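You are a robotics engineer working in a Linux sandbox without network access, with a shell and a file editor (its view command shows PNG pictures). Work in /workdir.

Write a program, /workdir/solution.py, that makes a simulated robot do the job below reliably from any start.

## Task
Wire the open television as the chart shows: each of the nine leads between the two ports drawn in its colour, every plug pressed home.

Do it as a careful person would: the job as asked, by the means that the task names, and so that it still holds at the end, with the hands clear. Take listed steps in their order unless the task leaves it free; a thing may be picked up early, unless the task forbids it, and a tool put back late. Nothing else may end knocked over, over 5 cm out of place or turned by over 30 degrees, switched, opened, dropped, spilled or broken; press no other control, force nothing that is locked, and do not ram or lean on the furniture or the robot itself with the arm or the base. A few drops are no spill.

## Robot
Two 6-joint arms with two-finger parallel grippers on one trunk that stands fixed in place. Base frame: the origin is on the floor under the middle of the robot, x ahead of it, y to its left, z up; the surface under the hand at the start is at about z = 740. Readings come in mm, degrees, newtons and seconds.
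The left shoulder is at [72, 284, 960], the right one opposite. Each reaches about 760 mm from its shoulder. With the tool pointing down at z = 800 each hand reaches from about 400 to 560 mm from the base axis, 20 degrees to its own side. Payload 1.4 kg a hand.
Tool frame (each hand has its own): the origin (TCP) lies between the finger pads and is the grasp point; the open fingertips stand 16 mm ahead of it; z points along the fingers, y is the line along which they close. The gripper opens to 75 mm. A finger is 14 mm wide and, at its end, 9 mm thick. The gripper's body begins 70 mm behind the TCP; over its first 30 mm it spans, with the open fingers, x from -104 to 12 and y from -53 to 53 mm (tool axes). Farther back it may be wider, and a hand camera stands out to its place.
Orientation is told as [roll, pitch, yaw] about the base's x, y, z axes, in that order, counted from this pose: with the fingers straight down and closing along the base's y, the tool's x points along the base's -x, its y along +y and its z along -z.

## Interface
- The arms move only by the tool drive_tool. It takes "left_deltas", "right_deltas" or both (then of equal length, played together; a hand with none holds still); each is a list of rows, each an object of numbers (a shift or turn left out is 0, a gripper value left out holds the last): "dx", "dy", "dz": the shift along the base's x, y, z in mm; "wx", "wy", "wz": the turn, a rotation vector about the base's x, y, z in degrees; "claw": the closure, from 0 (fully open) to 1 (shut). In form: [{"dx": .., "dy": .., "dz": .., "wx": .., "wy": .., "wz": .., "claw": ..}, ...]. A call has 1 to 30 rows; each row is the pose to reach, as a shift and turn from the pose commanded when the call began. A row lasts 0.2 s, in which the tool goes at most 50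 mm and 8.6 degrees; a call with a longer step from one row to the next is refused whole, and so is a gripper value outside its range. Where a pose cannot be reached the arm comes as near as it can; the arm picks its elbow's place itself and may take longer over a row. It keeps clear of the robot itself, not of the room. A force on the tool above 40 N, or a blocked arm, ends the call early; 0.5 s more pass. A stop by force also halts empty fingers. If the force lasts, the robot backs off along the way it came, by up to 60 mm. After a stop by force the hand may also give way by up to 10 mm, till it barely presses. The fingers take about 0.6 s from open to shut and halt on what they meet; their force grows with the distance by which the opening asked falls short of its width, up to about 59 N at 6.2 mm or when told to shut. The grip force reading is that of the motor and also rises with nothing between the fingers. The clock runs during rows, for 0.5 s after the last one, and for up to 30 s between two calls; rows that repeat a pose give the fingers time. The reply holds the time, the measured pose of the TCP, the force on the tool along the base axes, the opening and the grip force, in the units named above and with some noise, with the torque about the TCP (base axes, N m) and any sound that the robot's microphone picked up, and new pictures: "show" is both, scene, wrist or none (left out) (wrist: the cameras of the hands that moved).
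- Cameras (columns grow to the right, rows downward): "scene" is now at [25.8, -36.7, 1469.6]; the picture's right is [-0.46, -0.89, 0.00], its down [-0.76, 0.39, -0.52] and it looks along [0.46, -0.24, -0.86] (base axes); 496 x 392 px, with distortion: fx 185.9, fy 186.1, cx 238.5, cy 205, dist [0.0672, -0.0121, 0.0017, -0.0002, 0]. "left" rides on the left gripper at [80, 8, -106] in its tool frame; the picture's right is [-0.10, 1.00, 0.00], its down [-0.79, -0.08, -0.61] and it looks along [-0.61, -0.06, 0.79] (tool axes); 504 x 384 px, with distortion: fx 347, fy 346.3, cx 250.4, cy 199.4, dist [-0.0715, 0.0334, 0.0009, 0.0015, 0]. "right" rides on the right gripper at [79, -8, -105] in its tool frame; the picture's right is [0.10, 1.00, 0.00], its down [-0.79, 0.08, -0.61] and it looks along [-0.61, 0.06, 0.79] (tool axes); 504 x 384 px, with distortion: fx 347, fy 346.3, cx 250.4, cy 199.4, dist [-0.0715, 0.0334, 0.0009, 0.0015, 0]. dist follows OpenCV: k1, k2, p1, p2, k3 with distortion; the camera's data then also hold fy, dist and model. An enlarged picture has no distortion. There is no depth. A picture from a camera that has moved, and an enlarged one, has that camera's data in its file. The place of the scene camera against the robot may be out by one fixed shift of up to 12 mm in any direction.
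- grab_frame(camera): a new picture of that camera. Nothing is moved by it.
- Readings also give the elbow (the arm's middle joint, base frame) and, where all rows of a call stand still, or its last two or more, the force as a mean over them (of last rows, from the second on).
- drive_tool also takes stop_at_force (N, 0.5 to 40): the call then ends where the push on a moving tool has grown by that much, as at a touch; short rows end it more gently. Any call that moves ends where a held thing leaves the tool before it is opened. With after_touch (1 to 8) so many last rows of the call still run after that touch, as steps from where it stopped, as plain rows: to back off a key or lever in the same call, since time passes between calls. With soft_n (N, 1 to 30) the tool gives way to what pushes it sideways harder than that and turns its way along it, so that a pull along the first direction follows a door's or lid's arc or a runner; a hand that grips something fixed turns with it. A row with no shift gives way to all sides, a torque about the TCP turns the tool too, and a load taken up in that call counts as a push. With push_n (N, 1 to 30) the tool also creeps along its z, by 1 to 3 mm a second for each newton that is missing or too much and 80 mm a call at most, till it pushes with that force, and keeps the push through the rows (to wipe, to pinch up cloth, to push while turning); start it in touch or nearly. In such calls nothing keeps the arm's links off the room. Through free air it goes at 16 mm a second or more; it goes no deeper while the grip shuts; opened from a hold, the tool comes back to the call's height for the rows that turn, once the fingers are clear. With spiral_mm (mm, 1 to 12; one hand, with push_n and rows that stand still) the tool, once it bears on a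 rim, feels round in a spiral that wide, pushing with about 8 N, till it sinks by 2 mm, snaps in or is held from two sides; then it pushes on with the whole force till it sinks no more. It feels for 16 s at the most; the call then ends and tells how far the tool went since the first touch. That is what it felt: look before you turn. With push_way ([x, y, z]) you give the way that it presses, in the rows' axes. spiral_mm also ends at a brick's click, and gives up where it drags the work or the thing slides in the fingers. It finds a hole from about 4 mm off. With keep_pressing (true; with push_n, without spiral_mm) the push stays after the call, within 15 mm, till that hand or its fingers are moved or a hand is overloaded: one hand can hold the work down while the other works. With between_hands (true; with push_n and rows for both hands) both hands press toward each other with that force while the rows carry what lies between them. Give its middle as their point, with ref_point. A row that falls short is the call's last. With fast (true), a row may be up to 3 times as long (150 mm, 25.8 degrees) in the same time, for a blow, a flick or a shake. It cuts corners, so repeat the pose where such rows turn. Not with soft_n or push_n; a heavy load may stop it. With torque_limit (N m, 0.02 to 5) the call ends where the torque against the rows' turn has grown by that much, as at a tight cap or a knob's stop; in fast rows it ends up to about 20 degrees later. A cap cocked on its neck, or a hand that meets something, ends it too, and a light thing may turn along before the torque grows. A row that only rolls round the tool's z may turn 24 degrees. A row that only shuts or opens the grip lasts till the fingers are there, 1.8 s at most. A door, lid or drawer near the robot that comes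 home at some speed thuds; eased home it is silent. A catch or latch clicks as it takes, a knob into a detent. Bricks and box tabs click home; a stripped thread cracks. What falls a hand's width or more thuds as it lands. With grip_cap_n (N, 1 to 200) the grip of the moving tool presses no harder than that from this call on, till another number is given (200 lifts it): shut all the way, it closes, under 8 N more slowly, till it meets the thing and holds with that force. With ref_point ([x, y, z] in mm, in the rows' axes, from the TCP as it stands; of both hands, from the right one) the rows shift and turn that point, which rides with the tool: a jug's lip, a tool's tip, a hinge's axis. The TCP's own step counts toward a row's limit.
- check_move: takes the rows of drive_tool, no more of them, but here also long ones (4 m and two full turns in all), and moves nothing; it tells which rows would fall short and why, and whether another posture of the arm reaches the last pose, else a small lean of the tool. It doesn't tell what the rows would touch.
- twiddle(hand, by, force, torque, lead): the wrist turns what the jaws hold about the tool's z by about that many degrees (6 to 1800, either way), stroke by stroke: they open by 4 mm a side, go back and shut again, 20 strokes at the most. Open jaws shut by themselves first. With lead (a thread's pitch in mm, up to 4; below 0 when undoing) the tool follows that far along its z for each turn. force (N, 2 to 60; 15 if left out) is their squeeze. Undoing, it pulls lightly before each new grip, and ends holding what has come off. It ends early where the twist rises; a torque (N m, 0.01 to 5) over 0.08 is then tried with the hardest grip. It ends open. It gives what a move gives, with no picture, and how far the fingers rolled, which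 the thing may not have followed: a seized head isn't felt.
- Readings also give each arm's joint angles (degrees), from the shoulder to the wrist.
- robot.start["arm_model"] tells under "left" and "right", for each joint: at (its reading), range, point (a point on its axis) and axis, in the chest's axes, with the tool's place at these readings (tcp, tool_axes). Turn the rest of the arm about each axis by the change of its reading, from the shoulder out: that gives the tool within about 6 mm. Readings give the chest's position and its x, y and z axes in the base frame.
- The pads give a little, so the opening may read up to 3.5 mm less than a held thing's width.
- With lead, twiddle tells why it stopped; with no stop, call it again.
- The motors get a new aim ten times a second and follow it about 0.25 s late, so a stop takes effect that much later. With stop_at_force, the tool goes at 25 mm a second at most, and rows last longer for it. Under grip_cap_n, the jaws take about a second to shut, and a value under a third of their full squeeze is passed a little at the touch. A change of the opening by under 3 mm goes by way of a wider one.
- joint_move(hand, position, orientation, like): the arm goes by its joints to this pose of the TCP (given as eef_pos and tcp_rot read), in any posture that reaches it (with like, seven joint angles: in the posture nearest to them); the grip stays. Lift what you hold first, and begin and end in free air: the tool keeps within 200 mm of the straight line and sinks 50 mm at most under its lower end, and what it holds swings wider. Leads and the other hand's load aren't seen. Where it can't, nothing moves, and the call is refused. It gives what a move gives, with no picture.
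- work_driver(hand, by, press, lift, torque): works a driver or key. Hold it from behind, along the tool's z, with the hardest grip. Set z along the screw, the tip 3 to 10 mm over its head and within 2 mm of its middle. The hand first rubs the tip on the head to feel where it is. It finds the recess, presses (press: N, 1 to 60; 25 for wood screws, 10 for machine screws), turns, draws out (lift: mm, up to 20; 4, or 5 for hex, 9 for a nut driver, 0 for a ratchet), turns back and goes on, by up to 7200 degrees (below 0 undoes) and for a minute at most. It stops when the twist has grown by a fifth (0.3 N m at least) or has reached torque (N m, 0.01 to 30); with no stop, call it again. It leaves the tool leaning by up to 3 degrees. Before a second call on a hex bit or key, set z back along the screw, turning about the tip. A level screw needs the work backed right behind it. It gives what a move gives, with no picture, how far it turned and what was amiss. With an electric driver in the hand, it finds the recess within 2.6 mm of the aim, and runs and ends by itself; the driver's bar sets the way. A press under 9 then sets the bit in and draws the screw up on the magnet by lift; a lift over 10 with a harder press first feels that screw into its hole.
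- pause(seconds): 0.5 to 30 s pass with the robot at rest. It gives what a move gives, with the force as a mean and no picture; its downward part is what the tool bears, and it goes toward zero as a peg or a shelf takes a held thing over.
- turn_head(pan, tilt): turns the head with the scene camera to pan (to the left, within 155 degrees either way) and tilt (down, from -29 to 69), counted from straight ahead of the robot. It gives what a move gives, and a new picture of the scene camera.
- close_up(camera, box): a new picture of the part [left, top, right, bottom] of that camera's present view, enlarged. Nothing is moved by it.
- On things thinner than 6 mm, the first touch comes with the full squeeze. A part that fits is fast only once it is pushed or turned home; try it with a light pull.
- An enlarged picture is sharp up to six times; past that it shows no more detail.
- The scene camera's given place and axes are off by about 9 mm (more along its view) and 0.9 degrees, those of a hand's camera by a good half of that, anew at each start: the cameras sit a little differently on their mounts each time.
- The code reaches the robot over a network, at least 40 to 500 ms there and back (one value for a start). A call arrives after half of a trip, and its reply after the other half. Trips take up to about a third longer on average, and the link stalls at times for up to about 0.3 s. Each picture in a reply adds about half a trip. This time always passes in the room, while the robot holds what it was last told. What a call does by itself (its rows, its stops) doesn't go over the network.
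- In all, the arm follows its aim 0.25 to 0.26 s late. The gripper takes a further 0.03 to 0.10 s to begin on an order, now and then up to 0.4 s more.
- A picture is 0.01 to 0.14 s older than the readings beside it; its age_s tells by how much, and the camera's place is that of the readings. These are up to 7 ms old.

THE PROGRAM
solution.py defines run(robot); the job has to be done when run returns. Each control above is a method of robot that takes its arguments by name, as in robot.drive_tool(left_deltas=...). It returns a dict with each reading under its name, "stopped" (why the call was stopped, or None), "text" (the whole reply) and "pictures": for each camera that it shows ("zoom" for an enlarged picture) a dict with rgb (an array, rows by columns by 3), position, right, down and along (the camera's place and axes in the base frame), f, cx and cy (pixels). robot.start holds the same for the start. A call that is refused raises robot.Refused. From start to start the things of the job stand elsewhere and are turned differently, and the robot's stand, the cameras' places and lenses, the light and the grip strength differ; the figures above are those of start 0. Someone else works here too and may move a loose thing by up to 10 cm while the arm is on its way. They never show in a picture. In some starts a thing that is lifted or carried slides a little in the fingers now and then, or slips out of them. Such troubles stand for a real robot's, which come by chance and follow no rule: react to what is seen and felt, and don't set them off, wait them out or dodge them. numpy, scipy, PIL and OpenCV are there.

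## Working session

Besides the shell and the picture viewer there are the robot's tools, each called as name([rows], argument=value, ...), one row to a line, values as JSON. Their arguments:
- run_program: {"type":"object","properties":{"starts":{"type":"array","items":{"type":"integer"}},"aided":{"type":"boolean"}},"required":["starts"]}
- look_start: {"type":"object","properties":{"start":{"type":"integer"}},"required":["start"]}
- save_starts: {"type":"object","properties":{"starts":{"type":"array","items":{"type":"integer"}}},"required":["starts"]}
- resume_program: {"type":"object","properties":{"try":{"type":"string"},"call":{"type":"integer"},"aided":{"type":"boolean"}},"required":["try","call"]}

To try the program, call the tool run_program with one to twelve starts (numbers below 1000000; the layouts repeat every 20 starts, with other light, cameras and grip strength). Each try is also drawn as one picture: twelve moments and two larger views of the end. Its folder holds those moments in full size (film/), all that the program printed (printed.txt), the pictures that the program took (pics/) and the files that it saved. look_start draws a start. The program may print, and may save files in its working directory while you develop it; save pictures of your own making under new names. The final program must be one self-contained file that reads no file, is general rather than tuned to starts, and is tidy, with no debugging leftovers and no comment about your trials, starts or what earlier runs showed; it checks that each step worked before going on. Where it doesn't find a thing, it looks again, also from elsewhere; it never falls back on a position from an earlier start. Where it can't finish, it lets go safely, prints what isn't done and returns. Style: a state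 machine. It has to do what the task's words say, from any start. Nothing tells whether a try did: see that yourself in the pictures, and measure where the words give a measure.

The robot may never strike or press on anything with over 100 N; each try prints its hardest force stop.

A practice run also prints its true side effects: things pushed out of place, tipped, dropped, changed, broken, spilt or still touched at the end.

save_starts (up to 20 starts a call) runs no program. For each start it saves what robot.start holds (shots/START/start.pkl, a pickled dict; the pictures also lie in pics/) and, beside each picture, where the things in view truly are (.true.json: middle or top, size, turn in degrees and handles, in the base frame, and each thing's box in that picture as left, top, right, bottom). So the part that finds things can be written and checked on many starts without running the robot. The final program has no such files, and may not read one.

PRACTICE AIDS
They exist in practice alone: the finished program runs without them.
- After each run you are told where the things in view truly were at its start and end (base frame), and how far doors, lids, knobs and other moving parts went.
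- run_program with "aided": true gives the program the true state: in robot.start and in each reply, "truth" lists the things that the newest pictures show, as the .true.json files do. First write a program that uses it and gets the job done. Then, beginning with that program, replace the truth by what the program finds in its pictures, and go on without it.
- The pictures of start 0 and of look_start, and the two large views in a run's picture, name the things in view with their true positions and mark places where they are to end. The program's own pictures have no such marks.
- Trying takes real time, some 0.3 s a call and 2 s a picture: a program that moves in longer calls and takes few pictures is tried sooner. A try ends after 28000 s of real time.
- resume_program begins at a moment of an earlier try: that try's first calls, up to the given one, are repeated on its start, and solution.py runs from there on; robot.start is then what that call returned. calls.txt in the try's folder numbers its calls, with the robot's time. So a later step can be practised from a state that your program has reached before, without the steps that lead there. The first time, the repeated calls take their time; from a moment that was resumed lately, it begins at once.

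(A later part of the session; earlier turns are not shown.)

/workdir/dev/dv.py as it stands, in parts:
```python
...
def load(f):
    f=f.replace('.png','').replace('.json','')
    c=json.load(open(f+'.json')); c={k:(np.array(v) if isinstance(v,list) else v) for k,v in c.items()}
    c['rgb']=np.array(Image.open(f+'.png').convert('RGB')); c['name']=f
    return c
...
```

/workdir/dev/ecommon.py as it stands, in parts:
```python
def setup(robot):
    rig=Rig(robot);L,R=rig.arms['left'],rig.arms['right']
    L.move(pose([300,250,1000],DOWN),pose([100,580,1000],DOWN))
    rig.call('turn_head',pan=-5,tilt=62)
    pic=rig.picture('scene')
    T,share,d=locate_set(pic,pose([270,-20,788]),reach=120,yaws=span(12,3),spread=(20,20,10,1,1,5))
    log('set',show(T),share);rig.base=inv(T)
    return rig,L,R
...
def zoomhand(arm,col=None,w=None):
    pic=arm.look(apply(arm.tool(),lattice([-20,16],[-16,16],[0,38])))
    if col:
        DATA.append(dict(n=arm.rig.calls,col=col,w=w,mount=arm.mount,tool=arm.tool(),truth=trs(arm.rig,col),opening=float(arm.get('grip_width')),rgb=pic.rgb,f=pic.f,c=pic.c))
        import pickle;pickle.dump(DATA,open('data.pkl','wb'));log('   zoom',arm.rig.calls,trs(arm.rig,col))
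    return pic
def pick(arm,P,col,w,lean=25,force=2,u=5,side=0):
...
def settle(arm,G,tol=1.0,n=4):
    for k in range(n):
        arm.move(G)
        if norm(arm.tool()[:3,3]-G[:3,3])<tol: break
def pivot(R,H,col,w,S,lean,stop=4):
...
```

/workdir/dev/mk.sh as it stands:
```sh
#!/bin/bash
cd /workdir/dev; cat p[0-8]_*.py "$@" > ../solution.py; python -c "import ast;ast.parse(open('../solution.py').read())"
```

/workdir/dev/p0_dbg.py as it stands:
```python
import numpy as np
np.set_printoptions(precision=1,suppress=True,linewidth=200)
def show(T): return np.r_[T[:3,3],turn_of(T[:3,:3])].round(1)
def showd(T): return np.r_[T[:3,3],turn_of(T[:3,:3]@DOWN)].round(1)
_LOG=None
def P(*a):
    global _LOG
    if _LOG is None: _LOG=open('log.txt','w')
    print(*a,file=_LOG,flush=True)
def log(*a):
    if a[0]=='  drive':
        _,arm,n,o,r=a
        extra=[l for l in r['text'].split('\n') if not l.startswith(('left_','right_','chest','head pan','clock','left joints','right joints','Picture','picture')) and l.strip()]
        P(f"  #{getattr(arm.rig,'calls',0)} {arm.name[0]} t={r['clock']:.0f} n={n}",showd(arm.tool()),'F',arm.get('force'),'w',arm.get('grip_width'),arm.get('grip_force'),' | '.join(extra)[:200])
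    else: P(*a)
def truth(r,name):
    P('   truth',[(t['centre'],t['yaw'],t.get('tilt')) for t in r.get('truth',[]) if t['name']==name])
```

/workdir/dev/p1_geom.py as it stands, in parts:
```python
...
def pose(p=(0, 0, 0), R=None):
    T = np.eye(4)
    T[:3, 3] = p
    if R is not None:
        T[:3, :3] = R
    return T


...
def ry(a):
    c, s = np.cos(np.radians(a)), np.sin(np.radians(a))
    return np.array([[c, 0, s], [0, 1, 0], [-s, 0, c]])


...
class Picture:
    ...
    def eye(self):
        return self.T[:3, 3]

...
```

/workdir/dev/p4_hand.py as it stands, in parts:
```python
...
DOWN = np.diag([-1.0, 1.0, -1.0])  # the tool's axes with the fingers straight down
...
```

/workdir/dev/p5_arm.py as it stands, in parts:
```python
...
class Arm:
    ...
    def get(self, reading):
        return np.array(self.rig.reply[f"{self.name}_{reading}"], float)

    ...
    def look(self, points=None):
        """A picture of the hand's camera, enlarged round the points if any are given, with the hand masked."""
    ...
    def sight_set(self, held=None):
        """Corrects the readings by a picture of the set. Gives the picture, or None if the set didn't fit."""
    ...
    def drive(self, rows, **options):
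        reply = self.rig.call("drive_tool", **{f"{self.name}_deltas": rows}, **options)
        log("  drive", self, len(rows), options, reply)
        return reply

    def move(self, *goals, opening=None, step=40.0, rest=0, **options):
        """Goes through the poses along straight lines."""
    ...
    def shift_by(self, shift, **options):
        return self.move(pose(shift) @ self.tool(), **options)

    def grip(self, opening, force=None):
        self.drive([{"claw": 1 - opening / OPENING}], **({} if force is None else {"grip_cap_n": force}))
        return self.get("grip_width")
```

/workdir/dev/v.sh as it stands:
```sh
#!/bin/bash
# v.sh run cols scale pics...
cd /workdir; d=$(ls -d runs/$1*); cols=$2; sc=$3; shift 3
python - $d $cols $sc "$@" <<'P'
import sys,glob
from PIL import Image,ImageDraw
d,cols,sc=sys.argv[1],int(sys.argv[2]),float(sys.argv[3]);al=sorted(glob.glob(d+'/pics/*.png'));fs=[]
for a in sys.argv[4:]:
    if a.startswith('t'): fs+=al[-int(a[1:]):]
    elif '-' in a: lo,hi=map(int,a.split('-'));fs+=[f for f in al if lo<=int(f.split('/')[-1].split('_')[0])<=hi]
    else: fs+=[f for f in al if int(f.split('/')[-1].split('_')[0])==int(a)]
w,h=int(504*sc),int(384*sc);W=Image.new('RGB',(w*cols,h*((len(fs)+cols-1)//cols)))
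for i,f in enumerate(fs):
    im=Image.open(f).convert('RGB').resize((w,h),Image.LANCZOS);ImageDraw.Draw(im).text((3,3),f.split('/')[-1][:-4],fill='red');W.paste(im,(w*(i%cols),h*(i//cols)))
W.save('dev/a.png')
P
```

View /workdir/start0/pics/000_scene.png

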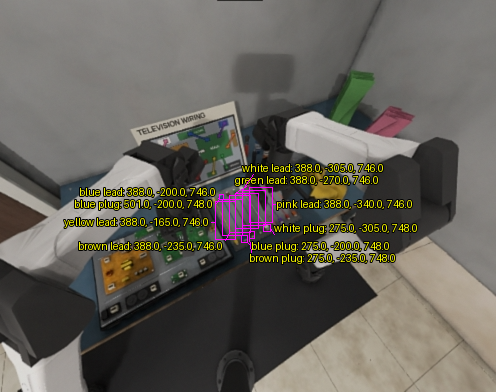

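```bash
cd /workdir; cat runs/019_start0/log.txt | tail -70; ls runs/019_start0 runs/019_start0/pics | head -80; cat dev/lay.py dev/dv.py; python dev/lay.py
```

```text
  #1 l t=5 n=18 [  99.1  579.4 1000.2    0.3    0.4   -0.2] F [-0.9 -2.2 -1.8] w 75.0 0.2 
set [232.9  -9.  803.6   0.4   0.5   1.4] 0.6345440474723528
  #4 r t=9 n=8 [101.1  -1.4 110.8   0.5  -0.3  -0.1] F [-4.  -4.2 -1.4] w 75.1 0.0 
sight [ 21.2  11.2 -13.4  -2.5   1.2   0.4] 0.95 [0.2 0.1 0.3 0.1 0.2 0.1]
  #6 r t=11 n=5 [  32.3 -143.8   28.    -0.4   25.    -0.1] F [ 2.3  0.9 -0.3] w 19.5 0.1 
plug [   4.2 -147.4  -33.7] -179.740314957715 0.89
  #8 r t=13 n=1 [  22.1 -149.9   -4.7   -0.1   25.4    0.3] F [0.3 0.9 1.2] w 19.5 0.1 
plug [   5.3 -146.7  -39.3] -179.57469024443398 0.78
  #10 r t=14 n=1 [  25.2 -150.   -18.3    0.1   24.8    0.8] F [-1.5 -0.3  0.2] w 19.5 0.1 
  #11 r t=15 n=1 [  25.7 -149.9  -19.    -0.2   24.8    0.4] F [-1.2 -0.2 -0.4] w 19.5 0.0 
  #12 r t=16 n=3 [  25.7 -149.5  -26.4   -0.3   25.2    0.4] F [-1.4 -1.2  4.1] w 19.5 0.0 
  #13 r t=18 n=1 [  25.7 -149.4  -26.3   -0.3   25.7    0.4] F [ 0.8 -0.3  4.1] w 11.0 2.3 
floor by touch -43.839648593191484 by sight -44.48335635729575
H [12.7  0.  20.6  0.  64.3  0. ]
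   zoom 14 [([275.0, -168.0, 749.0], -90.0, 90), ([501.0, -165.0, 748.0], -90.0, 90)]
  #15 r t=19 n=2 [  26.5 -150.    23.    -0.1   25.3    0.3] F [-3.1 -1.3 -0.3] w 11.1 1.9 
  #16 r t=22 n=10 [ 80.6  49.5  62.4   0.  -19.8  -0.1] F [-2.8 -4.3 -1.3] w 11.1 2.4 
sight [ 3.4 -1.7  0.9  0.2  0.1 -0.8] 0.87 [0.2 0.1 0.2 0.1 0.1 0.1]
  #18 r t=23 n=1 [ 85.3  56.   32.6   0.2 -20.1   0.4] F [0.7 0.9 0.3] w 11.1 2.1 
sight [ 1.3  0.5 -0.3 -0.1  0.1 -0.3] 0.87 [0.2 0.1 0.2 0.1 0.1 0.1]
   zoom 20 [([341.0, 38.0, 806.0], -89.0, 46), ([409.0, -134.0, 768.0], 176.0, 48)]
  #21 r t=24 n=1 [ 89.1  52.2  21.9   0.  -20.2  -0.3] F [-3.  -4.7 -0.3] w 11.1 1.9 
  #22 r t=26 n=3 [ 90.6  52.8  17.8   0.1 -20.3  -0.3] F [ 0.4 -0.5  0.4] w 11.1 1.7 
  #23 r t=27 n=5 [ 82.6  50.6  12.7  -0.2 -19.9  -0. ] F [ 0.6  0.2 -0.1] w 11.1 2.1 
   zoom 24 [([341.0, 31.0, 786.0], -90.0, 46), ([411.0, -137.0, 763.0], 170.0, 44)]
  #25 r t=29 n=3 [ 81.2  51.4  13.1  -0.3 -20.4  -0.3] F [3.  1.7 0. ] w 11.1 1.8 
   zoom 26 [([340.0, 31.0, 787.0], -90.0, 46), ([412.0, -137.0, 763.0], 171.0, 44)]
  #27 r t=30 n=3 [ 80.2  51.3  13.5  -0.1 -21.1  -0.5] F [ 2.8  1.1 -0.6] w 11.1 2.4 
   zoom 28 [([339.0, 31.0, 787.0], -90.0, 43), ([412.0, -138.0, 763.0], 172.0, 44)]
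  #29 r t=32 n=3 [ 78.4  51.7  14.4  -0.1 -21.5  -0.6] F [ 2.9  2.1 -0.6] w 11.1 1.8 
   zoom 30 [([339.0, 31.0, 788.0], -90.0, 38), ([413.0, -138.0, 764.0], 174.0, 45)]
  #31 r t=33 n=3 [ 75.4  51.9  16.2  -0.1 -21.7  -0.7] F [ 2.5  0.6 -0.2] w 11.1 2.0 
   zoom 32 [([338.0, 31.0, 788.0], -90.0, 30), ([414.0, -138.0, 764.0], 178.0, 47)]
  #33 r t=35 n=3 [ 73.4  52.   16.6   0.2 -22.1  -1. ] F [2.9 1.  0. ] w 11.1 1.6 
   zoom 34 [([337.0, 31.0, 789.0], -90.0, 26), ([415.0, -139.0, 765.0], -180.0, 48)]
  #35 r t=36 n=3 [ 69.3  52.   17.2   0.2 -22.1  -0.9] F [ 2.2  1.1 -0.4] w 11.1 2.1 
   zoom 36 [([336.0, 31.0, 789.0], -89.0, 16), ([418.0, -139.0, 766.0], -175.0, 50)]
  #37 r t=38 n=3 [ 63.6  52.4  17.3   0.  -22.   -0.8] F [ 1.  -3.5  0.3] w 10.8 2.4 
   zoom 38 [([335.0, 32.0, 789.0], -89.0, 1), ([419.0, -138.0, 769.0], -173.0, 53)]
sight [-1.8 -2.   0.6  0.2 -0.   0.2] 0.76 [0.2 0.1 0.2 0.1 0.1 0.1]
flush [ 65.4  50.4  17.3  -0.2 -22.   -1.1]
  #40 r t=39 n=1 [ 67.3  49.9  17.5  -0.3 -21.4  -0.7] F [-0.5 -1.6  1.2] w 10.7 1.8 
  #41 r t=40 n=1 [ 67.1  50.2  17.4  -0.3 -21.1  -0.5] F [ 0.4 -1.2  0.4] w 9.3 58.9 
   zoom 42 [([335.0, 32.0, 789.0], -88.0, 3), ([417.0, -137.0, 770.0], -172.0, 54)]
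  #43 r t=42 n=1 [ 63.5  45.9  35.7  -1.5 -20.2  -0.3] F [-1.3 -3.5 -1.5] w 9.3 59.0 
   zoom 44 [([332.0, 28.0, 808.0], -88.0, 4), ([417.0, -134.0, 769.0], -168.0, 50)]
  #45 r t=43 n=1 [ 56.7  52.4  36.3   0.6 -19.7  -0. ] F [2.2 3.4 0.4] w 9.3 59.0 
sight [ 0.6  0.6 -0.1 -0.   0.1 -0.1] 0.82 [0.2 0.1 0.2 0.1 0.1 0.1]
  #47 r t=44 n=1 [ 54.4  53.9  35.2   0.4 -20.    0.1] F [1.4 2.2 0.5] w 9.3 58.8 
  #48 r t=45 n=1 [ 54.3  52.6  34.    0.1 -20.3   0.1] F [-0.3  0.2  0.4] w 9.3 59.1 
   zoom 49 [([322.0, 34.0, 806.0], -88.0, 4), ([415.0, -126.0, 770.0], -169.0, 57)]
  #50 r t=63 n=2 [ 53.9  54.2  24.7   3.6 -24.4  -2.6] F [-1.3 -3.7  8.5] w 9.3 58.9 right hand out of reach, approached as far as the arm can: row 2 (row 2: the arm would meet the robot's body; short by 0.0 mm and 0.0 degrees) | the right tool went since the first touch: [0.5, -0.2, 
   zoom 51 [([325.0, 36.0, 799.0], -90.0, 4), ([414.0, -128.0, 769.0], -172.0, 56)]
  #52 r t=64 n=6 [ 54.2  54.2  24.7   3.4 -24.8  -1.6] F [ 0.5  0.8 11.3] w 9.3 59.0 right hand out of reach, approached as far as the arm can: row 1 (row 1: the arm would meet the robot's body; short by 0.0 mm and 0.0 degrees)
   zoom 53 [([325.0, 36.0, 799.0], -89.0, 4), ([415.0, -128.0, 769.0], -171.0, 56)]
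  #54 r t=66 n=4 [ 54.2  53.9  25.2   3.4 -24.7  -1.5] F [-0.1 -0.7  5.3] w 9.3 59.3 
   zoom 55 [([325.0, 36.0, 799.0], -89.0, 4), ([415.0, -128.0, 769.0], -171.0, 56)]
  #56 r t=67 n=4 [ 51.4  52.   25.8   2.8 -24.   -1.3] F [ 1.3 -0.1  2.1] w 9.3 59.2 
   zoom 57 [([322.0, 34.0, 799.0], -89.0, 3), ([415.0, -128.0, 769.0], -171.0, 56)]
  #58 r t=69 n=4 [ 38.7  38.7  25.6  -0.  -20.8  -0.4] F [ 0.2 -0.3 -1.2] w 9.3 58.9 
   zoom 59 [([307.0, 20.0, 797.0], -88.0, 3), ([415.0, -129.0, 768.0], -170.0, 56)]
  #60 r t=70 n=1 [ 37.6  38.4  25.4  -0.2 -20.6  -0.2] F [ 0.3 -1.1  0. ] w 25.6 0.1 
  #61 r t=71 n=1 [ 37.   38.1  54.7  -0.3 -20.5  -0.1] F [ 0.   0.6 -0.5] w 25.6 0.1 
   zoom 62 [([297.0, 35.0, 783.0], -105.0, 31), ([417.0, -128.0, 768.0], -168.0, 55)]
runs/019_start0:
calls.txt
data.pkl
film
film.png
log.txt
pics
printed.txt
solution.py

runs/019_start0/pics:
000_left.json
000_left.png
000_right.json
000_right.png
000_scene.json
000_scene.png
003_scene.json
003_scene.png
004_scene.json
004_scene.png
006_right.json
006_right.png
008_zoom.json
008_zoom.png
011_zoom.json
011_zoom.png
016_zoom.json
016_zoom.png
020_right.json
020_right.png
022_right.json
022_right.png
023_zoom.json
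023_zoom.png
028_zoom.json
028_zoom.png
030_zoom.json
030_zoom.png
033_zoom.json
033_zoom.png
035_zoom.json
035_zoom.png
037_zoom.json
037_zoom.png
039_zoom.json
039_zoom.png
042_zoom.json
042_zoom.png
044_zoom.json
044_zoom.png
045_right.json
045_right.png
048_zoom.json
048_zoom.png
051_zoom.json
051_zoom.png
053_right.json
053_right.png
056_zoom.json
056_zoom.png
059_zoom.json
059_zoom.png
061_zoom.json
061_zoom.png
063_zoom.json
063_zoom.png
065_zoom.json
065_zoom.png
068_zoom.json
068_zoom.png
071_zoom.json
071_zoom.png
072_right.json
072_right.png
from dv import *
PORT={'pink':((223.5,252.5),(172.5,294)),'blue':((224,132),(175,59)),'purple':((224,-53),(175,-7)),'white':((129,180),(129,101)),'orange':((158.5,-86),(108.5,-38)),'brown':((0,296),(73,294)),'red':((0,176),(73,101)),'yellow':((-4,83),(73,53.5)),'green':((0,0),(73,5.5))}
def layout(s):
    th=[t for c in ('scene','left','right') for t in json.load(open(f'/workdir/shots/{s}/pics/000_{c}.true.json'))['things']]
    y=np.array([t['centre'] for t in th if t['name']=='yellow lead'][0]);p=np.array([t['centre'] for t in th if t['name']=='pink lead'][0])
    a=np.degrees(np.arctan2(*(y-p)[1::-1]))-90
    return a,y
def ports(s):
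    a,y=layout(s)
    o=y+rz(a)@[256-388,-20+165,0];R=rz(a+1.3)
    return {k:[(o+R@[*q,0])*[1,1,0]+[0,0,780] for q in v] for k,v in PORT.items()},a+1.3
if __name__=='__main__':
  for s in range(20):
    P,a=ports(s)
    print(s,round(a),' '.join(f"{k}{i}=({P[k][i][0]:.0f},{P[k][i][1]:.0f})" for k,i in (('brown',0),('brown',1),('red',0),('yellow',0),('green',0),('pink',0),('purple',0),('orange',0))))
from lib import *
import json,glob
from PIL import Image
def load(f):
    f=f.replace('.png','').replace('.json','')
    c=json.load(open(f+'.json')); c={k:(np.array(v) if isinstance(v,list) else v) for k,v in c.items()}
    c['rgb']=np.array(Image.open(f+'.png').convert('RGB')); c['name']=f
    return c
def rays(c,uv):
    uv=np.asarray(uv,float).reshape(-1,2)
    xy=(uv-[c['cx'],c['cy']])/[c['f'],c.get('fy',c['f'])]
    if 'dist' in c: xy=cv2.undistortPointsIter(xy[:,None],np.eye(3),np.array(c['dist'],float),None,None,(3,30,1e-8))[:,0]
    return xy[:,:1]*c['right']+xy[:,1:]*c['down']+c['along']
def onz(c,uv,z):
    d=rays(c,uv); return c['position']+d*((z-c['position'][2])/d[:,2:])
def mont(ims,cols,out='/workdir/dev/a.png'):
    w=max(i.shape[1] for i in ims);h=max(i.shape[0] for i in ims)
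    W=np.zeros((h*((len(ims)+cols-1)//cols),w*cols,3),np.uint8)
    for k,i in enumerate(ims): W[h*(k//cols):h*(k//cols)+i.shape[0],w*(k%cols):w*(k%cols)+i.shape[1]]=i
    Image.fromarray(W).save(out)
0 1 brown0=(249,276) brown1=(322,276) red0=(252,156) yellow0=(250,63) green0=(256,-20) pink0=(474,238) purple0=(481,-68) orange0=(416,-102)
1 46 brown0=(8,399) brown1=(60,451) red0=(94,316) yellow0=(159,249) green0=(221,194) pink0=(194,530) purple0=(415,319) orange0=(393,248)
2 -3 brown0=(283,231) brown1=(356,226) red0=(277,112) yellow0=(269,19) green0=(269,-64) pink0=(504,178) purple0=(491,-128) orange0=(424,-157)
3 6 brown0=(211,264) brown1=(284,270) red0=(223,145) yellow0=(228,52) green0=(240,-30) pink0=(438,243) purple0=(468,-61) orange0=(406,-100)
4 0 brown0=(224,230) brown1=(297,227) red0=(223,110) yellow0=(219,17) green0=(222,-66) pink0=(447,185) purple0=(446,-121) orange0=(380,-153)
5 -2 brown0=(294,272) brown1=(367,268) red0=(290,152) yellow0=(282,59) green0=(284,-24) pink0=(516,221) purple0=(506,-84) orange0=(439,-115)
6 46 brown0=(-53,479) brown1=(-1,531) red0=(33,396) yellow0=(98,329) green0=(160,274) pink0=(133,610) purple0=(354,399) orange0=(332,328)
7 0 brown0=(217,229) brown1=(290,227) red0=(217,109) yellow0=(213,16) green0=(217,-67) pink0=(441,185) purple0=(441,-120) orange0=(376,-153)
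8 48 brown0=(36,423) brown1=(87,476) red0=(126,343) yellow0=(192,278) green0=(257,226) pink0=(218,561) purple0=(446,357) orange0=(427,287)
9 1 brown0=(199,276) brown1=(272,276) red0=(202,156) yellow0=(200,63) green0=(206,-20) pink0=(424,238) purple0=(431,-68) orange0=(366,-102)
10 46 brown0=(53,373) brown1=(105,425) red0=(139,290) yellow0=(204,223) green0=(266,168) pink0=(239,504) purple0=(460,293) orange0=(438,222)
11 -6 brown0=(316,229) brown1=(389,220) red0=(304,110) yellow0=(291,18) green0=(287,-65) pink0=(534,164) purple0=(505,-140) orange0=(437,-166)
12 -2 brown0=(280,325) brown1=(353,321) red0=(276,205) yellow0=(268,112) green0=(269,29) pink0=(502,274) purple0=(492,-31) orange0=(425,-62)
13 1 brown0=(201,274) brown1=(274,274) red0=(204,154) yellow0=(202,61) green0=(208,-22) pink0=(426,236) purple0=(433,-70) orange0=(368,-104)
14 2 brown0=(190,267) brown1=(263,268) red0=(195,148) yellow0=(194,54) green0=(202,-28) pink0=(415,233) purple0=(427,-72) orange0=(363,-108)
15 53 brown0=(25,396) brown1=(71,452) red0=(121,323) yellow0=(192,263) green0=(260,216) pink0=(196,547) purple0=(438,361) orange0=(425,289)
16 43 brown0=(52,435) brown1=(107,483) red0=(133,347) yellow0=(194,276) green0=(253,218) pink0=(245,555) purple0=(453,331) orange0=(428,263)
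17 4 brown0=(175,265) brown1=(248,268) red0=(183,145) yellow0=(186,52) green0=(196,-30) pink0=(401,237) purple0=(423,-68) orange0=(360,-105)
18 -3 brown0=(239,319) brown1=(312,314) red0=(233,200) yellow0=(225,107) green0=(225,24) pink0=(460,266) purple0=(447,-40) orange0=(380,-69)
19 1 brown0=(199,326) brown1=(272,326) red0=(202,206) yellow0=(200,113) green0=(206,30) pink0=(424,288) purple0=(431,-18) orange0=(366,-52)
```

```bash
cd /workdir; dev/v.sh 019 2 1.6 4 6 22 72; cp dev/a.png dev/b.png; dev/v.sh 019 4 0.8 16 23 28 33 37 42 44 48 51 56 59 61
```

```text
(no output)
```

View /workdir/dev/b.png

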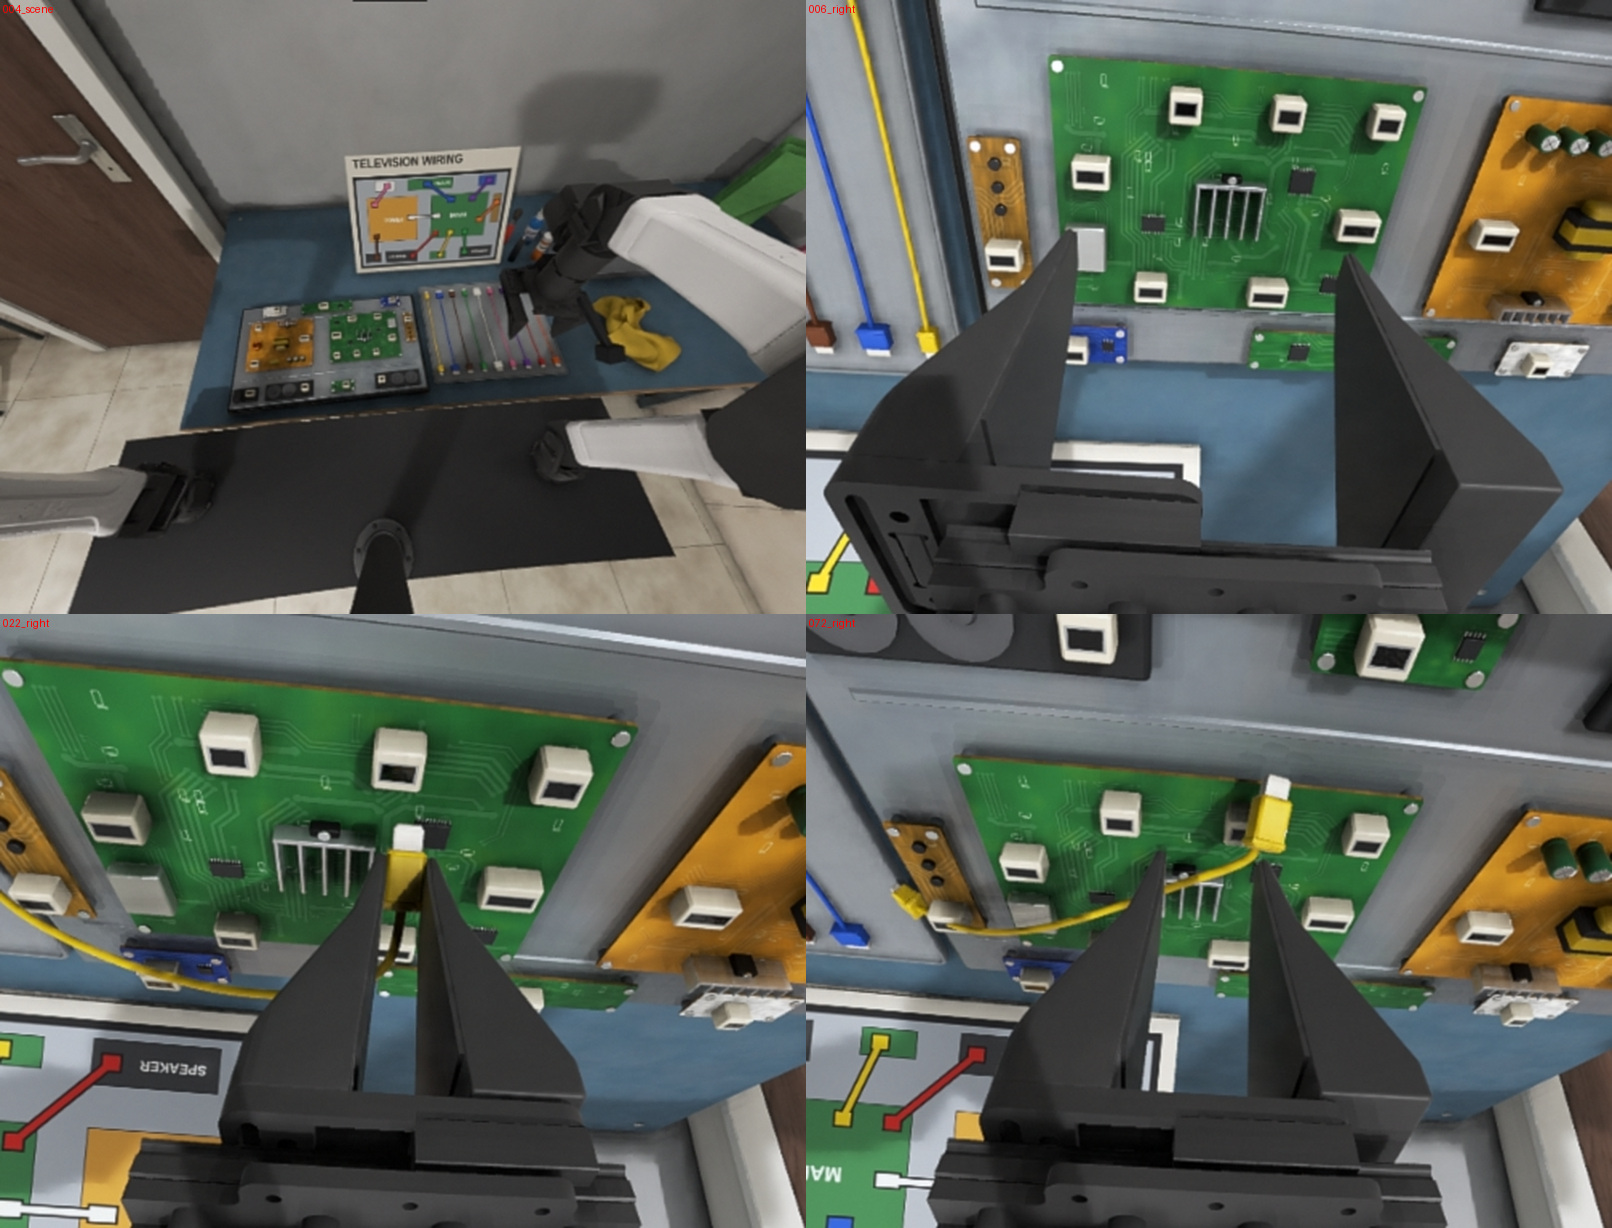

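View /workdir/dev/a.png

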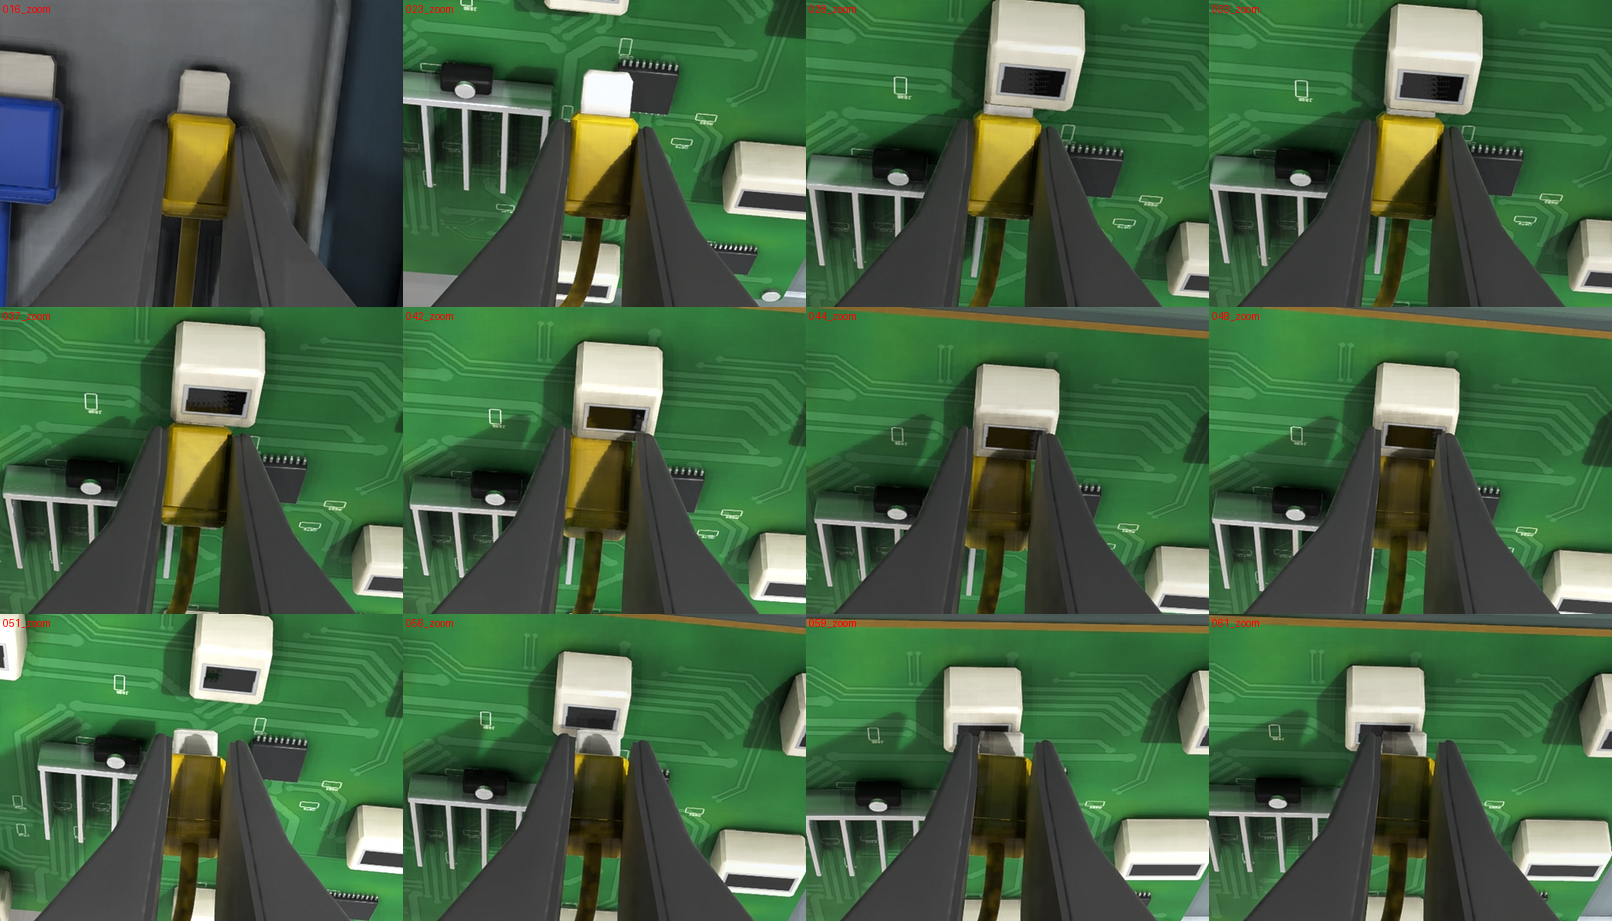

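```bash
cd /workdir/dev; cat > e14.py <<'E'
def run(robot):
    rig,L,R=setup(robot)
    R.move(pose([100,0,110],DOWN));R.sight_set()
    col,w='yellow',11
    P=pose([10,-147,-38],ry(-90))
    H=pick(R,P,col,w,side=-2)
    S=np.array([70,52,0.]);lean=ry(-18)@DOWN
    R.move(pose([60,-60,90],lean),pose(S+[10,0,60],lean));R.sight_set(H)
    F=pivot(R,H,col,w,S,lean)
    G=pose([-11,0,14],np.eye(3))@pose(F[:3,3],lean)
    G[1,3]=52
    for k,(dx,dy) in enumerate([(0,0),(0,-2),(2,0),(-2,2)]):
        log('TRIAL',dx,dy)
        g=pose([dx,dy,0])@G
        R.move(g);R.sight_set(H);settle(R,g);zoomhand(R,col,w)
        r=R.drive([{}]*2,push_n=12,push_way=[0,0,-1],spiral_mm=4);log(r['text'].split('\n')[0:3],[l for l in r['text'].split('\n') if 'touch' in l or 'sound' in l])
        zoomhand(R,col,w)
        r=R.drive([{}]*6,push_n=25,push_way=[0,0,-1])
        zoomhand(R,col,w)
        for j in range(3):
            R.shift_by([0,0,12],step=3);zoomhand(R,col,w)
    R.grip(25);R.shift_by([0,0,30]);zoomhand(R,col,w)
    R.look()
E
sed -i 's/\[:200\])/[:330])/' p0_dbg.py; ./mk.sh ecommon.py e14.py
```

```text
(no output)
```

run_program(starts=[11], aided=true)

```text
start 11: the program ran to its end; ended at 199 s after 116 calls; force stops 0; side effects: none; picture: runs/020_start11/film.png
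truly, at the start (base frame, mm): yellow lead middle [401.0, -225.0, 746.0]; yellow plug middle [289.0, -212.0, 748.0], turned -97.0 degrees; yellow plug middle [513.0, -239.0, 748.0], turned -97.0 degrees; blue lead middle [397.0, -260.0, 746.0]; blue plug middle [284.0, -246.0, 748.0], turned -97.0 degrees; blue plug middle [509.0, -274.0, 748.0], turned -97.0 degrees; brown lead middle [392.0, -295.0, 746.0]; brown plug middle [280.0, -281.0, 748.0], turned -97.0 degrees; brown plug middle [505.0, -308.0, 748.0], turned -97.0 degrees; green lead middle [388.0, -329.0, 746.0]; green plug middle [276.0, -316.0, 748.0], turned -97.0 degrees; green plug middle [500.0, -343.0, 748.0], turned -97.0 degrees; white lead middle [384.0, -364.0, 746.0]; white plug middle [272.0, -351.0, 748.0], turned -97.0 degrees; white plug middle [496.0, -378.0, 748.0], turned -97.0 degrees; pink lead middle [380.0, -399.0, 746.0]
truly, at the end (base frame, mm): yellow lead middle [401.0, -225.0, 746.0]; yellow plug middle [289.0, -212.0, 748.0], turned -97.0 degrees; blue lead middle [397.0, -260.0, 746.0]; blue plug middle [284.0, -246.0, 748.0], turned -97.0 degrees; blue plug middle [509.0, -274.0, 748.0], turned -97.0 degrees; brown lead middle [392.0, -295.0, 746.0]; brown plug middle [280.0, -281.0, 748.0], turned -97.0 degrees; brown plug middle [505.0, -308.0, 748.0], turned -97.0 degrees; green lead middle [388.0, -329.0, 746.0]; green plug middle [500.0, -343.0, 748.0], turned -97.0 degrees; white lead middle [384.0, -364.0, 746.0]; white plug middle [496.0, -378.0, 748.0], turned -97.0 degrees; pink lead middle [380.0, -399.0, 746.0]; pink plug middle [492.0, -413.0, 748.0], turned -97.0 degrees; orange plug middle [255.0, -490.0, 748.0], turned -97.0 degrees; open television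 middle [408.0, 68.0, 766.0], turned -90.0 degrees
```

```bash
cd /workdir; cut -c1-420 runs/020_start11/log.txt | head -60
```

```text
  #1 l t=5 n=17 [  97.9  578.9 1002.3    0.3    0.4   -0.1] F [-0.6 -3.2 -1.6] w 74.9 0.2 
set [308.2 -38.8 797.    0.3   0.1   0.1] 0.7026762982143516
  #4 r t=10 n=9 [ 98.2  -0.9 111.    0.4   0.4  -0.2] F [-6.  -4.9 -2.4] w 75.1 0.1 
sight [-3.7 13.7 -6.9 -1.3 -2.2 -1.9] 0.97 [0.1 0.1 0.2 0.1 0.2 0.1]
  #6 r t=13 n=5 [  32.9 -146.3   26.5   -0.5   24.     0.2] F [2.3 0.1 0. ] w 19.3 0.0 
plug [  -4.7 -159.   -29.7] 175.767179614032 0.41
  #8 r t=14 n=1 [  15.4 -165.    -1.9    0.8   25.1   -3.6] F [-0.2  0.8  1. ] w 19.3 0.0 
plug [  -4.5 -159.3  -19.9] 175.28803196834636 0.34
  #10 r t=16 n=1 [  14.  -163.3   -0.1    0.9   25.7   -4.7] F [-0.1  1.2 -1. ] w 19.3 0.0 
  #11 r t=17 n=1 [  15.  -163.6    2.     1.1   25.6   -4.9] F [-0.8  0.4 -1.4] w 19.3 0.1 
  #12 r t=19 n=3 [  19.2 -161.8   -7.8    1.4   24.2   -4.7] F [ 0.6 -0.1  1.1] w 19.3 0.0 
  #13 r t=21 n=1 [  18.9 -161.7   -9.1    1.4   24.3   -4.7] F [-1.3 -0.2  0.4] w 0.2 0.1 
floor by touch -26.66883045372231 by sight -24.489534683523125
H [16.   0.  21.6  0.  65.7  0. ]
   zoom 14 [([289.0, -212.0, 748.0], -97.0, 90), ([513.0, -239.0, 748.0], -97.0, 90)]
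  #15 r t=22 n=2 [  18.1 -161.7   46.9    1.3   24.3   -4.8] F [ 2.7  1.2 -0.2] w 0.2 0.1 
  #16 r t=25 n=9 [ 80.1  51.4  64.1   0.3 -17.9   0. ] F [-3.5 -3.3  0. ] w 0.2 0.1 
sight [ 0.6  1.3 -2.5  0.2  0.3 -0. ] 0.93 [0.2 0.1 0.2 0.1 0.1 0.1]
  #18 r t=27 n=1 [ 89.4  55.5  35.3  -0.1 -17.9   0.3] F [-3.4 -2.   0.6] w 0.2 0.0 
sight [ 1.3  1.1 -0.9 -0.   0.1 -0.2] 0.89 [0.1 0.1 0.2 0.1 0.1 0.1]
   zoom 20 [([289.0, -212.0, 748.0], -97.0, 90)]
  #21 r t=29 n=1 [ 94.8  51.3  24.7   0.  -18.1  -0.3] F [2.9 3.6 0.4] w 0.2 0.0 
  #22 r t=31 n=3 [ 91.7  51.8  16.6   0.2 -18.2  -0.1] F [4.1 2.3 0.9] w 0.2 0.2 
  #23 r t=32 n=5 [ 83.   48.5  10.2  -0.3 -17.6  -0.2] F [ 2.4  2.  -0.2] w 0.2 0.1 
   zoom 24 [([289.0, -212.0, 748.0], -97.0, 90)]
  #25 r t=34 n=3 [ 78.5  48.9  10.4  -0.3 -17.5  -0.1] F [ 1.1 -0.4  0.2] w 0.2 0.0 
   zoom 26 [([289.0, -212.0, 748.0], -97.0, 90)]
  #27 r t=36 n=3 [ 78.   49.4  11.7   0.1 -18.1  -0.3] F [ 4.7  3.3 -2.1] w 0.2 0.0 
   zoom 28 [([289.0, -212.0, 748.0], -97.0, 90)]
  #29 r t=38 n=3 [ 77.5  49.5  11.9   0.1 -18.8  -0.6] F [ 2.9  1.1 -0.6] w 0.2 0.1 
   zoom 30 [([289.0, -212.0, 748.0], -97.0, 90)]
  #31 r t=40 n=3 [ 76.6  49.4  13.3  -0.  -19.6  -0.6] F [ 2.2  0.8 -1.1] w 0.2 0.0 
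   zoom 32 [([289.0, -212.0, 748.0], -97.0, 90)]
  #33 r t=42 n=3 [ 75.7  50.1  14.3  -0.1 -20.2  -0.9] F [4.1 1.1 0. ] w 0.2 0.1 
   zoom 34 [([289.0, -212.0, 748.0], -97.0, 90)]
  #35 r t=44 n=3 [ 71.7  51.6  16.6   0.1 -20.8  -0.7] F [2.4 0.  0.8] w 0.2 0.8 
   zoom 36 [([289.0, -212.0, 748.0], -97.0, 90)]
  #37 r t=46 n=3 [ 66.2  52.5  16.6   0.2 -20.2  -0.5] F [2.8 1.5 0.4] w 0.2 0.1 
   zoom 38 [([289.0, -212.0, 748.0], -97.0, 90)]
  #39 r t=48 n=3 [ 58.2  51.9  15.3   0.  -19.4  -0.3] F [1.7 0.9 0.6] w 0.2 0.1 
   zoom 40 [([289.0, -212.0, 748.0], -97.0, 90)]
  #41 r t=50 n=3 [ 48.5  49.2  13.   -0.7 -18.4   0. ] F [ 0.4 -2.  -0.1] w 0.2 0.0 
sight [-1.2 -1.5  1.1  0.  -0.1  0.2] 0.83 [0.2 0.1 0.2 0.1 0.1 0.1]
flush [ 50.   47.7  12.4  -0.7 -18.5  -0.2]
  #43 r t=52 n=1 [ 57.   50.2  16.2  -0.1 -18.6  -0.2] F [-1.6 -0.9  0.4] w 0.2 0.0 
  #44 r t=53 n=1 [ 57.6  49.8  16.2  -0.1 -18.6  -0.3] F [-1.3 -1.5  0.7] w 0.2 0.0 
   zoom 45 [([289.0, -212.0, 748.0], -97.0, 90)]
  #46 r t=54 n=1 [ 55.8  46.5  32.8  -0.8 -18.   -0.1] F [ 2.4  1.8 -1.6] w 0.2 0.1 
   zoom 47 [([289.0, -212.0, 748.0], -97.0, 90)]
TRIAL 0 0
  #48 r t=56 n=1 [ 43.   52.3  29.3   0.3 -18.2  -0.2] F [ 1.8  2.  -0.7] w 0.2 0.0 
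sight [-0.2  0.5 -0.   0.1  0.   0. ] 0.85 [0.2 0.1 0.2 0.  0.1 0.1]
  #50 r t=58 n=1 [ 39.1  51.9  26.9   0.1 -17.9   0.1] F [1.6 2.6 0. ] w 0.2 0.1 
   zoom 51 [([289.0, -212.0, 748.0], -97.0, 90)]
  #52 r t=78 n=2 [ 41.4  52.7  -2.2   2.1 -18.3   0.1] F [-3.  -1.9  8.1] w 0.2 0.0 the right tool went since the first touch: [0.5, 0.1, 0.1]
['clock: 77.7', 'left_eef_pos: [98.0, 580.7, 1003.0]', 'left_tcp_rot: [0.5, 0.3, 0.1]'] ['the right tool went since the first touch: [0.5, 0.1, 0.1]']
   zoom 53 [([289.0, -212.0, 748.0], -97.0, 90)]
  #54 r t=80 n=6 [ 41.5  52.9  -3.2   2.2 -18.3   0.5] F [-6.3 -2.9 22. ] w 0.4 0.8 
   zoom 55 [([289.0, -212.0, 748.0], -97.0, 90)]
  #56 r t=82 n=4 [ 41.4  53.   -2.6   2.1 -18.3   0.6] F [-4.3 -3.1 15.3] w 0.1 0.6 
```

View /workdir/runs/020_start11/film.png

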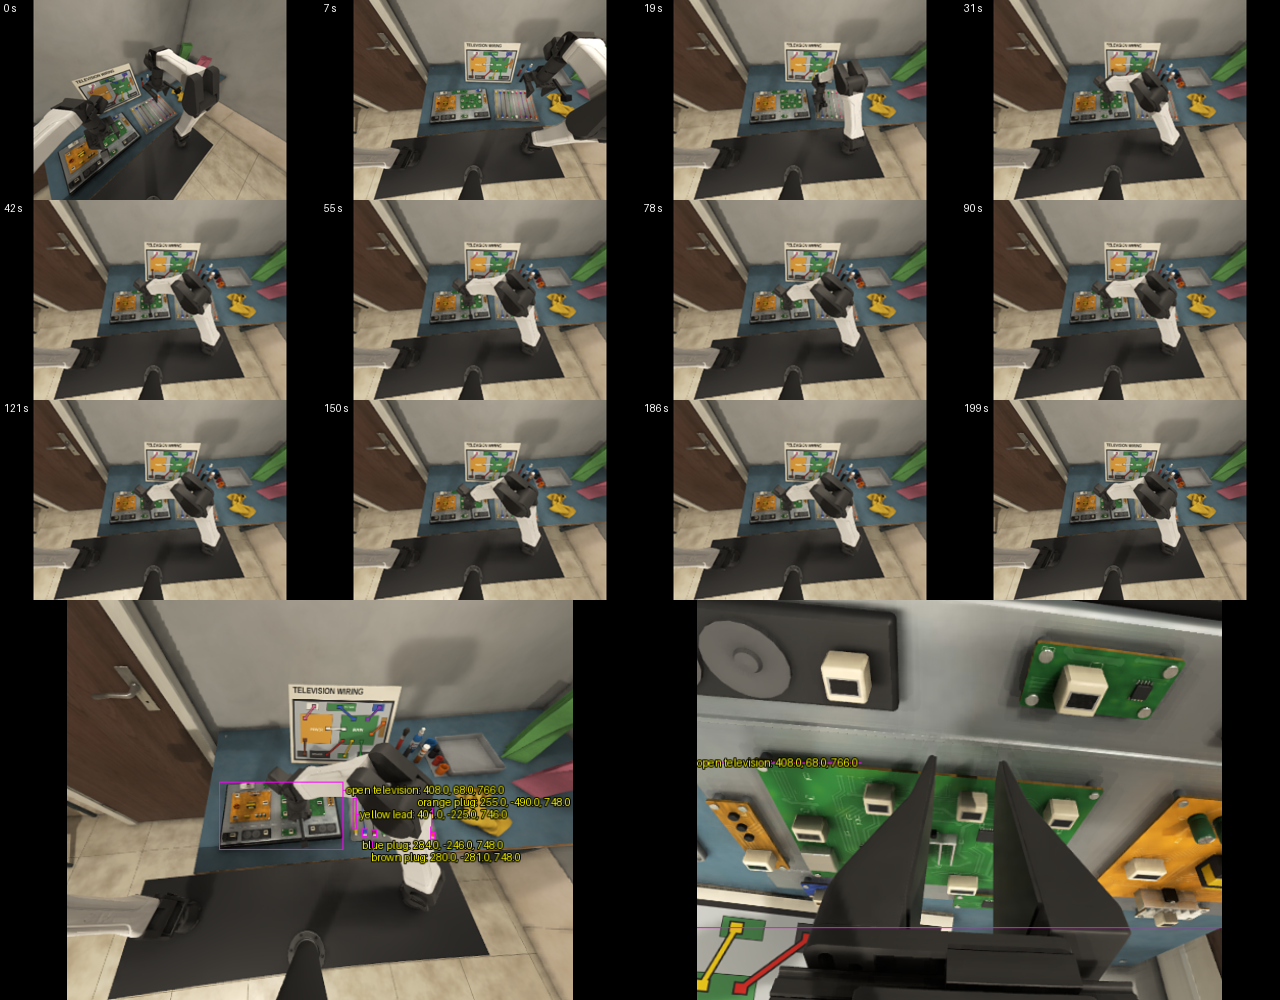

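```bash
cd /workdir/dev; python - <<'E'
import json,numpy as np
for s in range(20):
    th={}
    for c in ('scene','left','right'):
        for t in json.load(open(f'/workdir/shots/{s}/pics/000_{c}.true.json'))['things']:
            th.setdefault(t['name'],[])
            if t['centre'] not in [u['centre'] for u in th[t['name']]]: th[t['name']].append(t)
    f=lambda n:[(t['centre'],t.get('yaw')) for t in th.get(n,[])]
    print(s,f('open television'),f('yellow plug'),[n for n in th if 'plug' not in n and 'lead' not in n])
print(th['yellow lead'],th.get('open television'))
E
```

```text
0 [] [([275.0, -165.0, 748.0], -90.0), ([501.0, -165.0, 748.0], -90.0)] []
1 [] [([337.0, 105.0, 748.0], -45.0), ([497.0, 264.0, 748.0], -45.0)] []
2 [] [([278.0, -211.0, 748.0], -94.0), ([504.0, -226.0, 748.0], -94.0)] []
3 [] [([269.0, -174.0, 748.0], -86.0), ([494.0, -157.0, 748.0], -86.0)] []
4 [] [([237.0, -212.0, 748.0], -92.0)] []
5 [] [([294.0, -169.0, 748.0], -93.0), ([520.0, -182.0, 748.0], -93.0)] []
6 [] [([276.0, 184.0, 748.0], -45.0), ([436.0, 344.0, 748.0], -45.0)] []
7 [] [([233.0, -213.0, 748.0], -91.0), ([459.0, -218.0, 748.0], -91.0)] []
8 [] [([376.0, 140.0, 748.0], -43.0), ([531.0, 305.0, 748.0], -43.0)] []
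9 [] [([225.0, -165.0, 748.0], -90.0), ([451.0, -165.0, 748.0], -90.0)] []
10 [] [([382.0, 78.0, 748.0], -45.0), ([542.0, 238.0, 748.0], -45.0)] []
11 [] [([289.0, -212.0, 748.0], -97.0), ([513.0, -239.0, 748.0], -97.0)] []
12 [] [([281.0, -117.0, 748.0], -93.0), ([506.0, -130.0, 748.0], -93.0)] []
13 [] [([227.0, -167.0, 748.0], -90.0), ([453.0, -168.0, 748.0], -90.0)] []
14 [] [([223.0, -174.0, 748.0], -89.0)] []
15 [] [([385.0, 141.0, 748.0], -39.0), ([527.0, 316.0, 748.0], -39.0)] []
16 [] [([364.0, 121.0, 748.0], -48.0), ([532.0, 272.0, 748.0], -48.0)] []
17 [] [([221.0, -174.0, 748.0], -87.0), ([447.0, -165.0, 748.0], -87.0)] []
18 [] [([234.0, -123.0, 748.0], -94.0)] []
19 [] [([225.0, -115.0, 748.0], -90.0), ([451.0, -115.0, 748.0], -90.0)] []
[{'name': 'yellow lead', 'centre': [338.0, -115.0, 746.0], 'corners': [[236.0, -115.0, 748.0], [236.0, -115.0, 748.0], [440.0, -115.0, 748.0], [440.0, -115.0, 748.0]], 'top_z': 748.0, 'box': [234, 198, 252, 247]}] None
```

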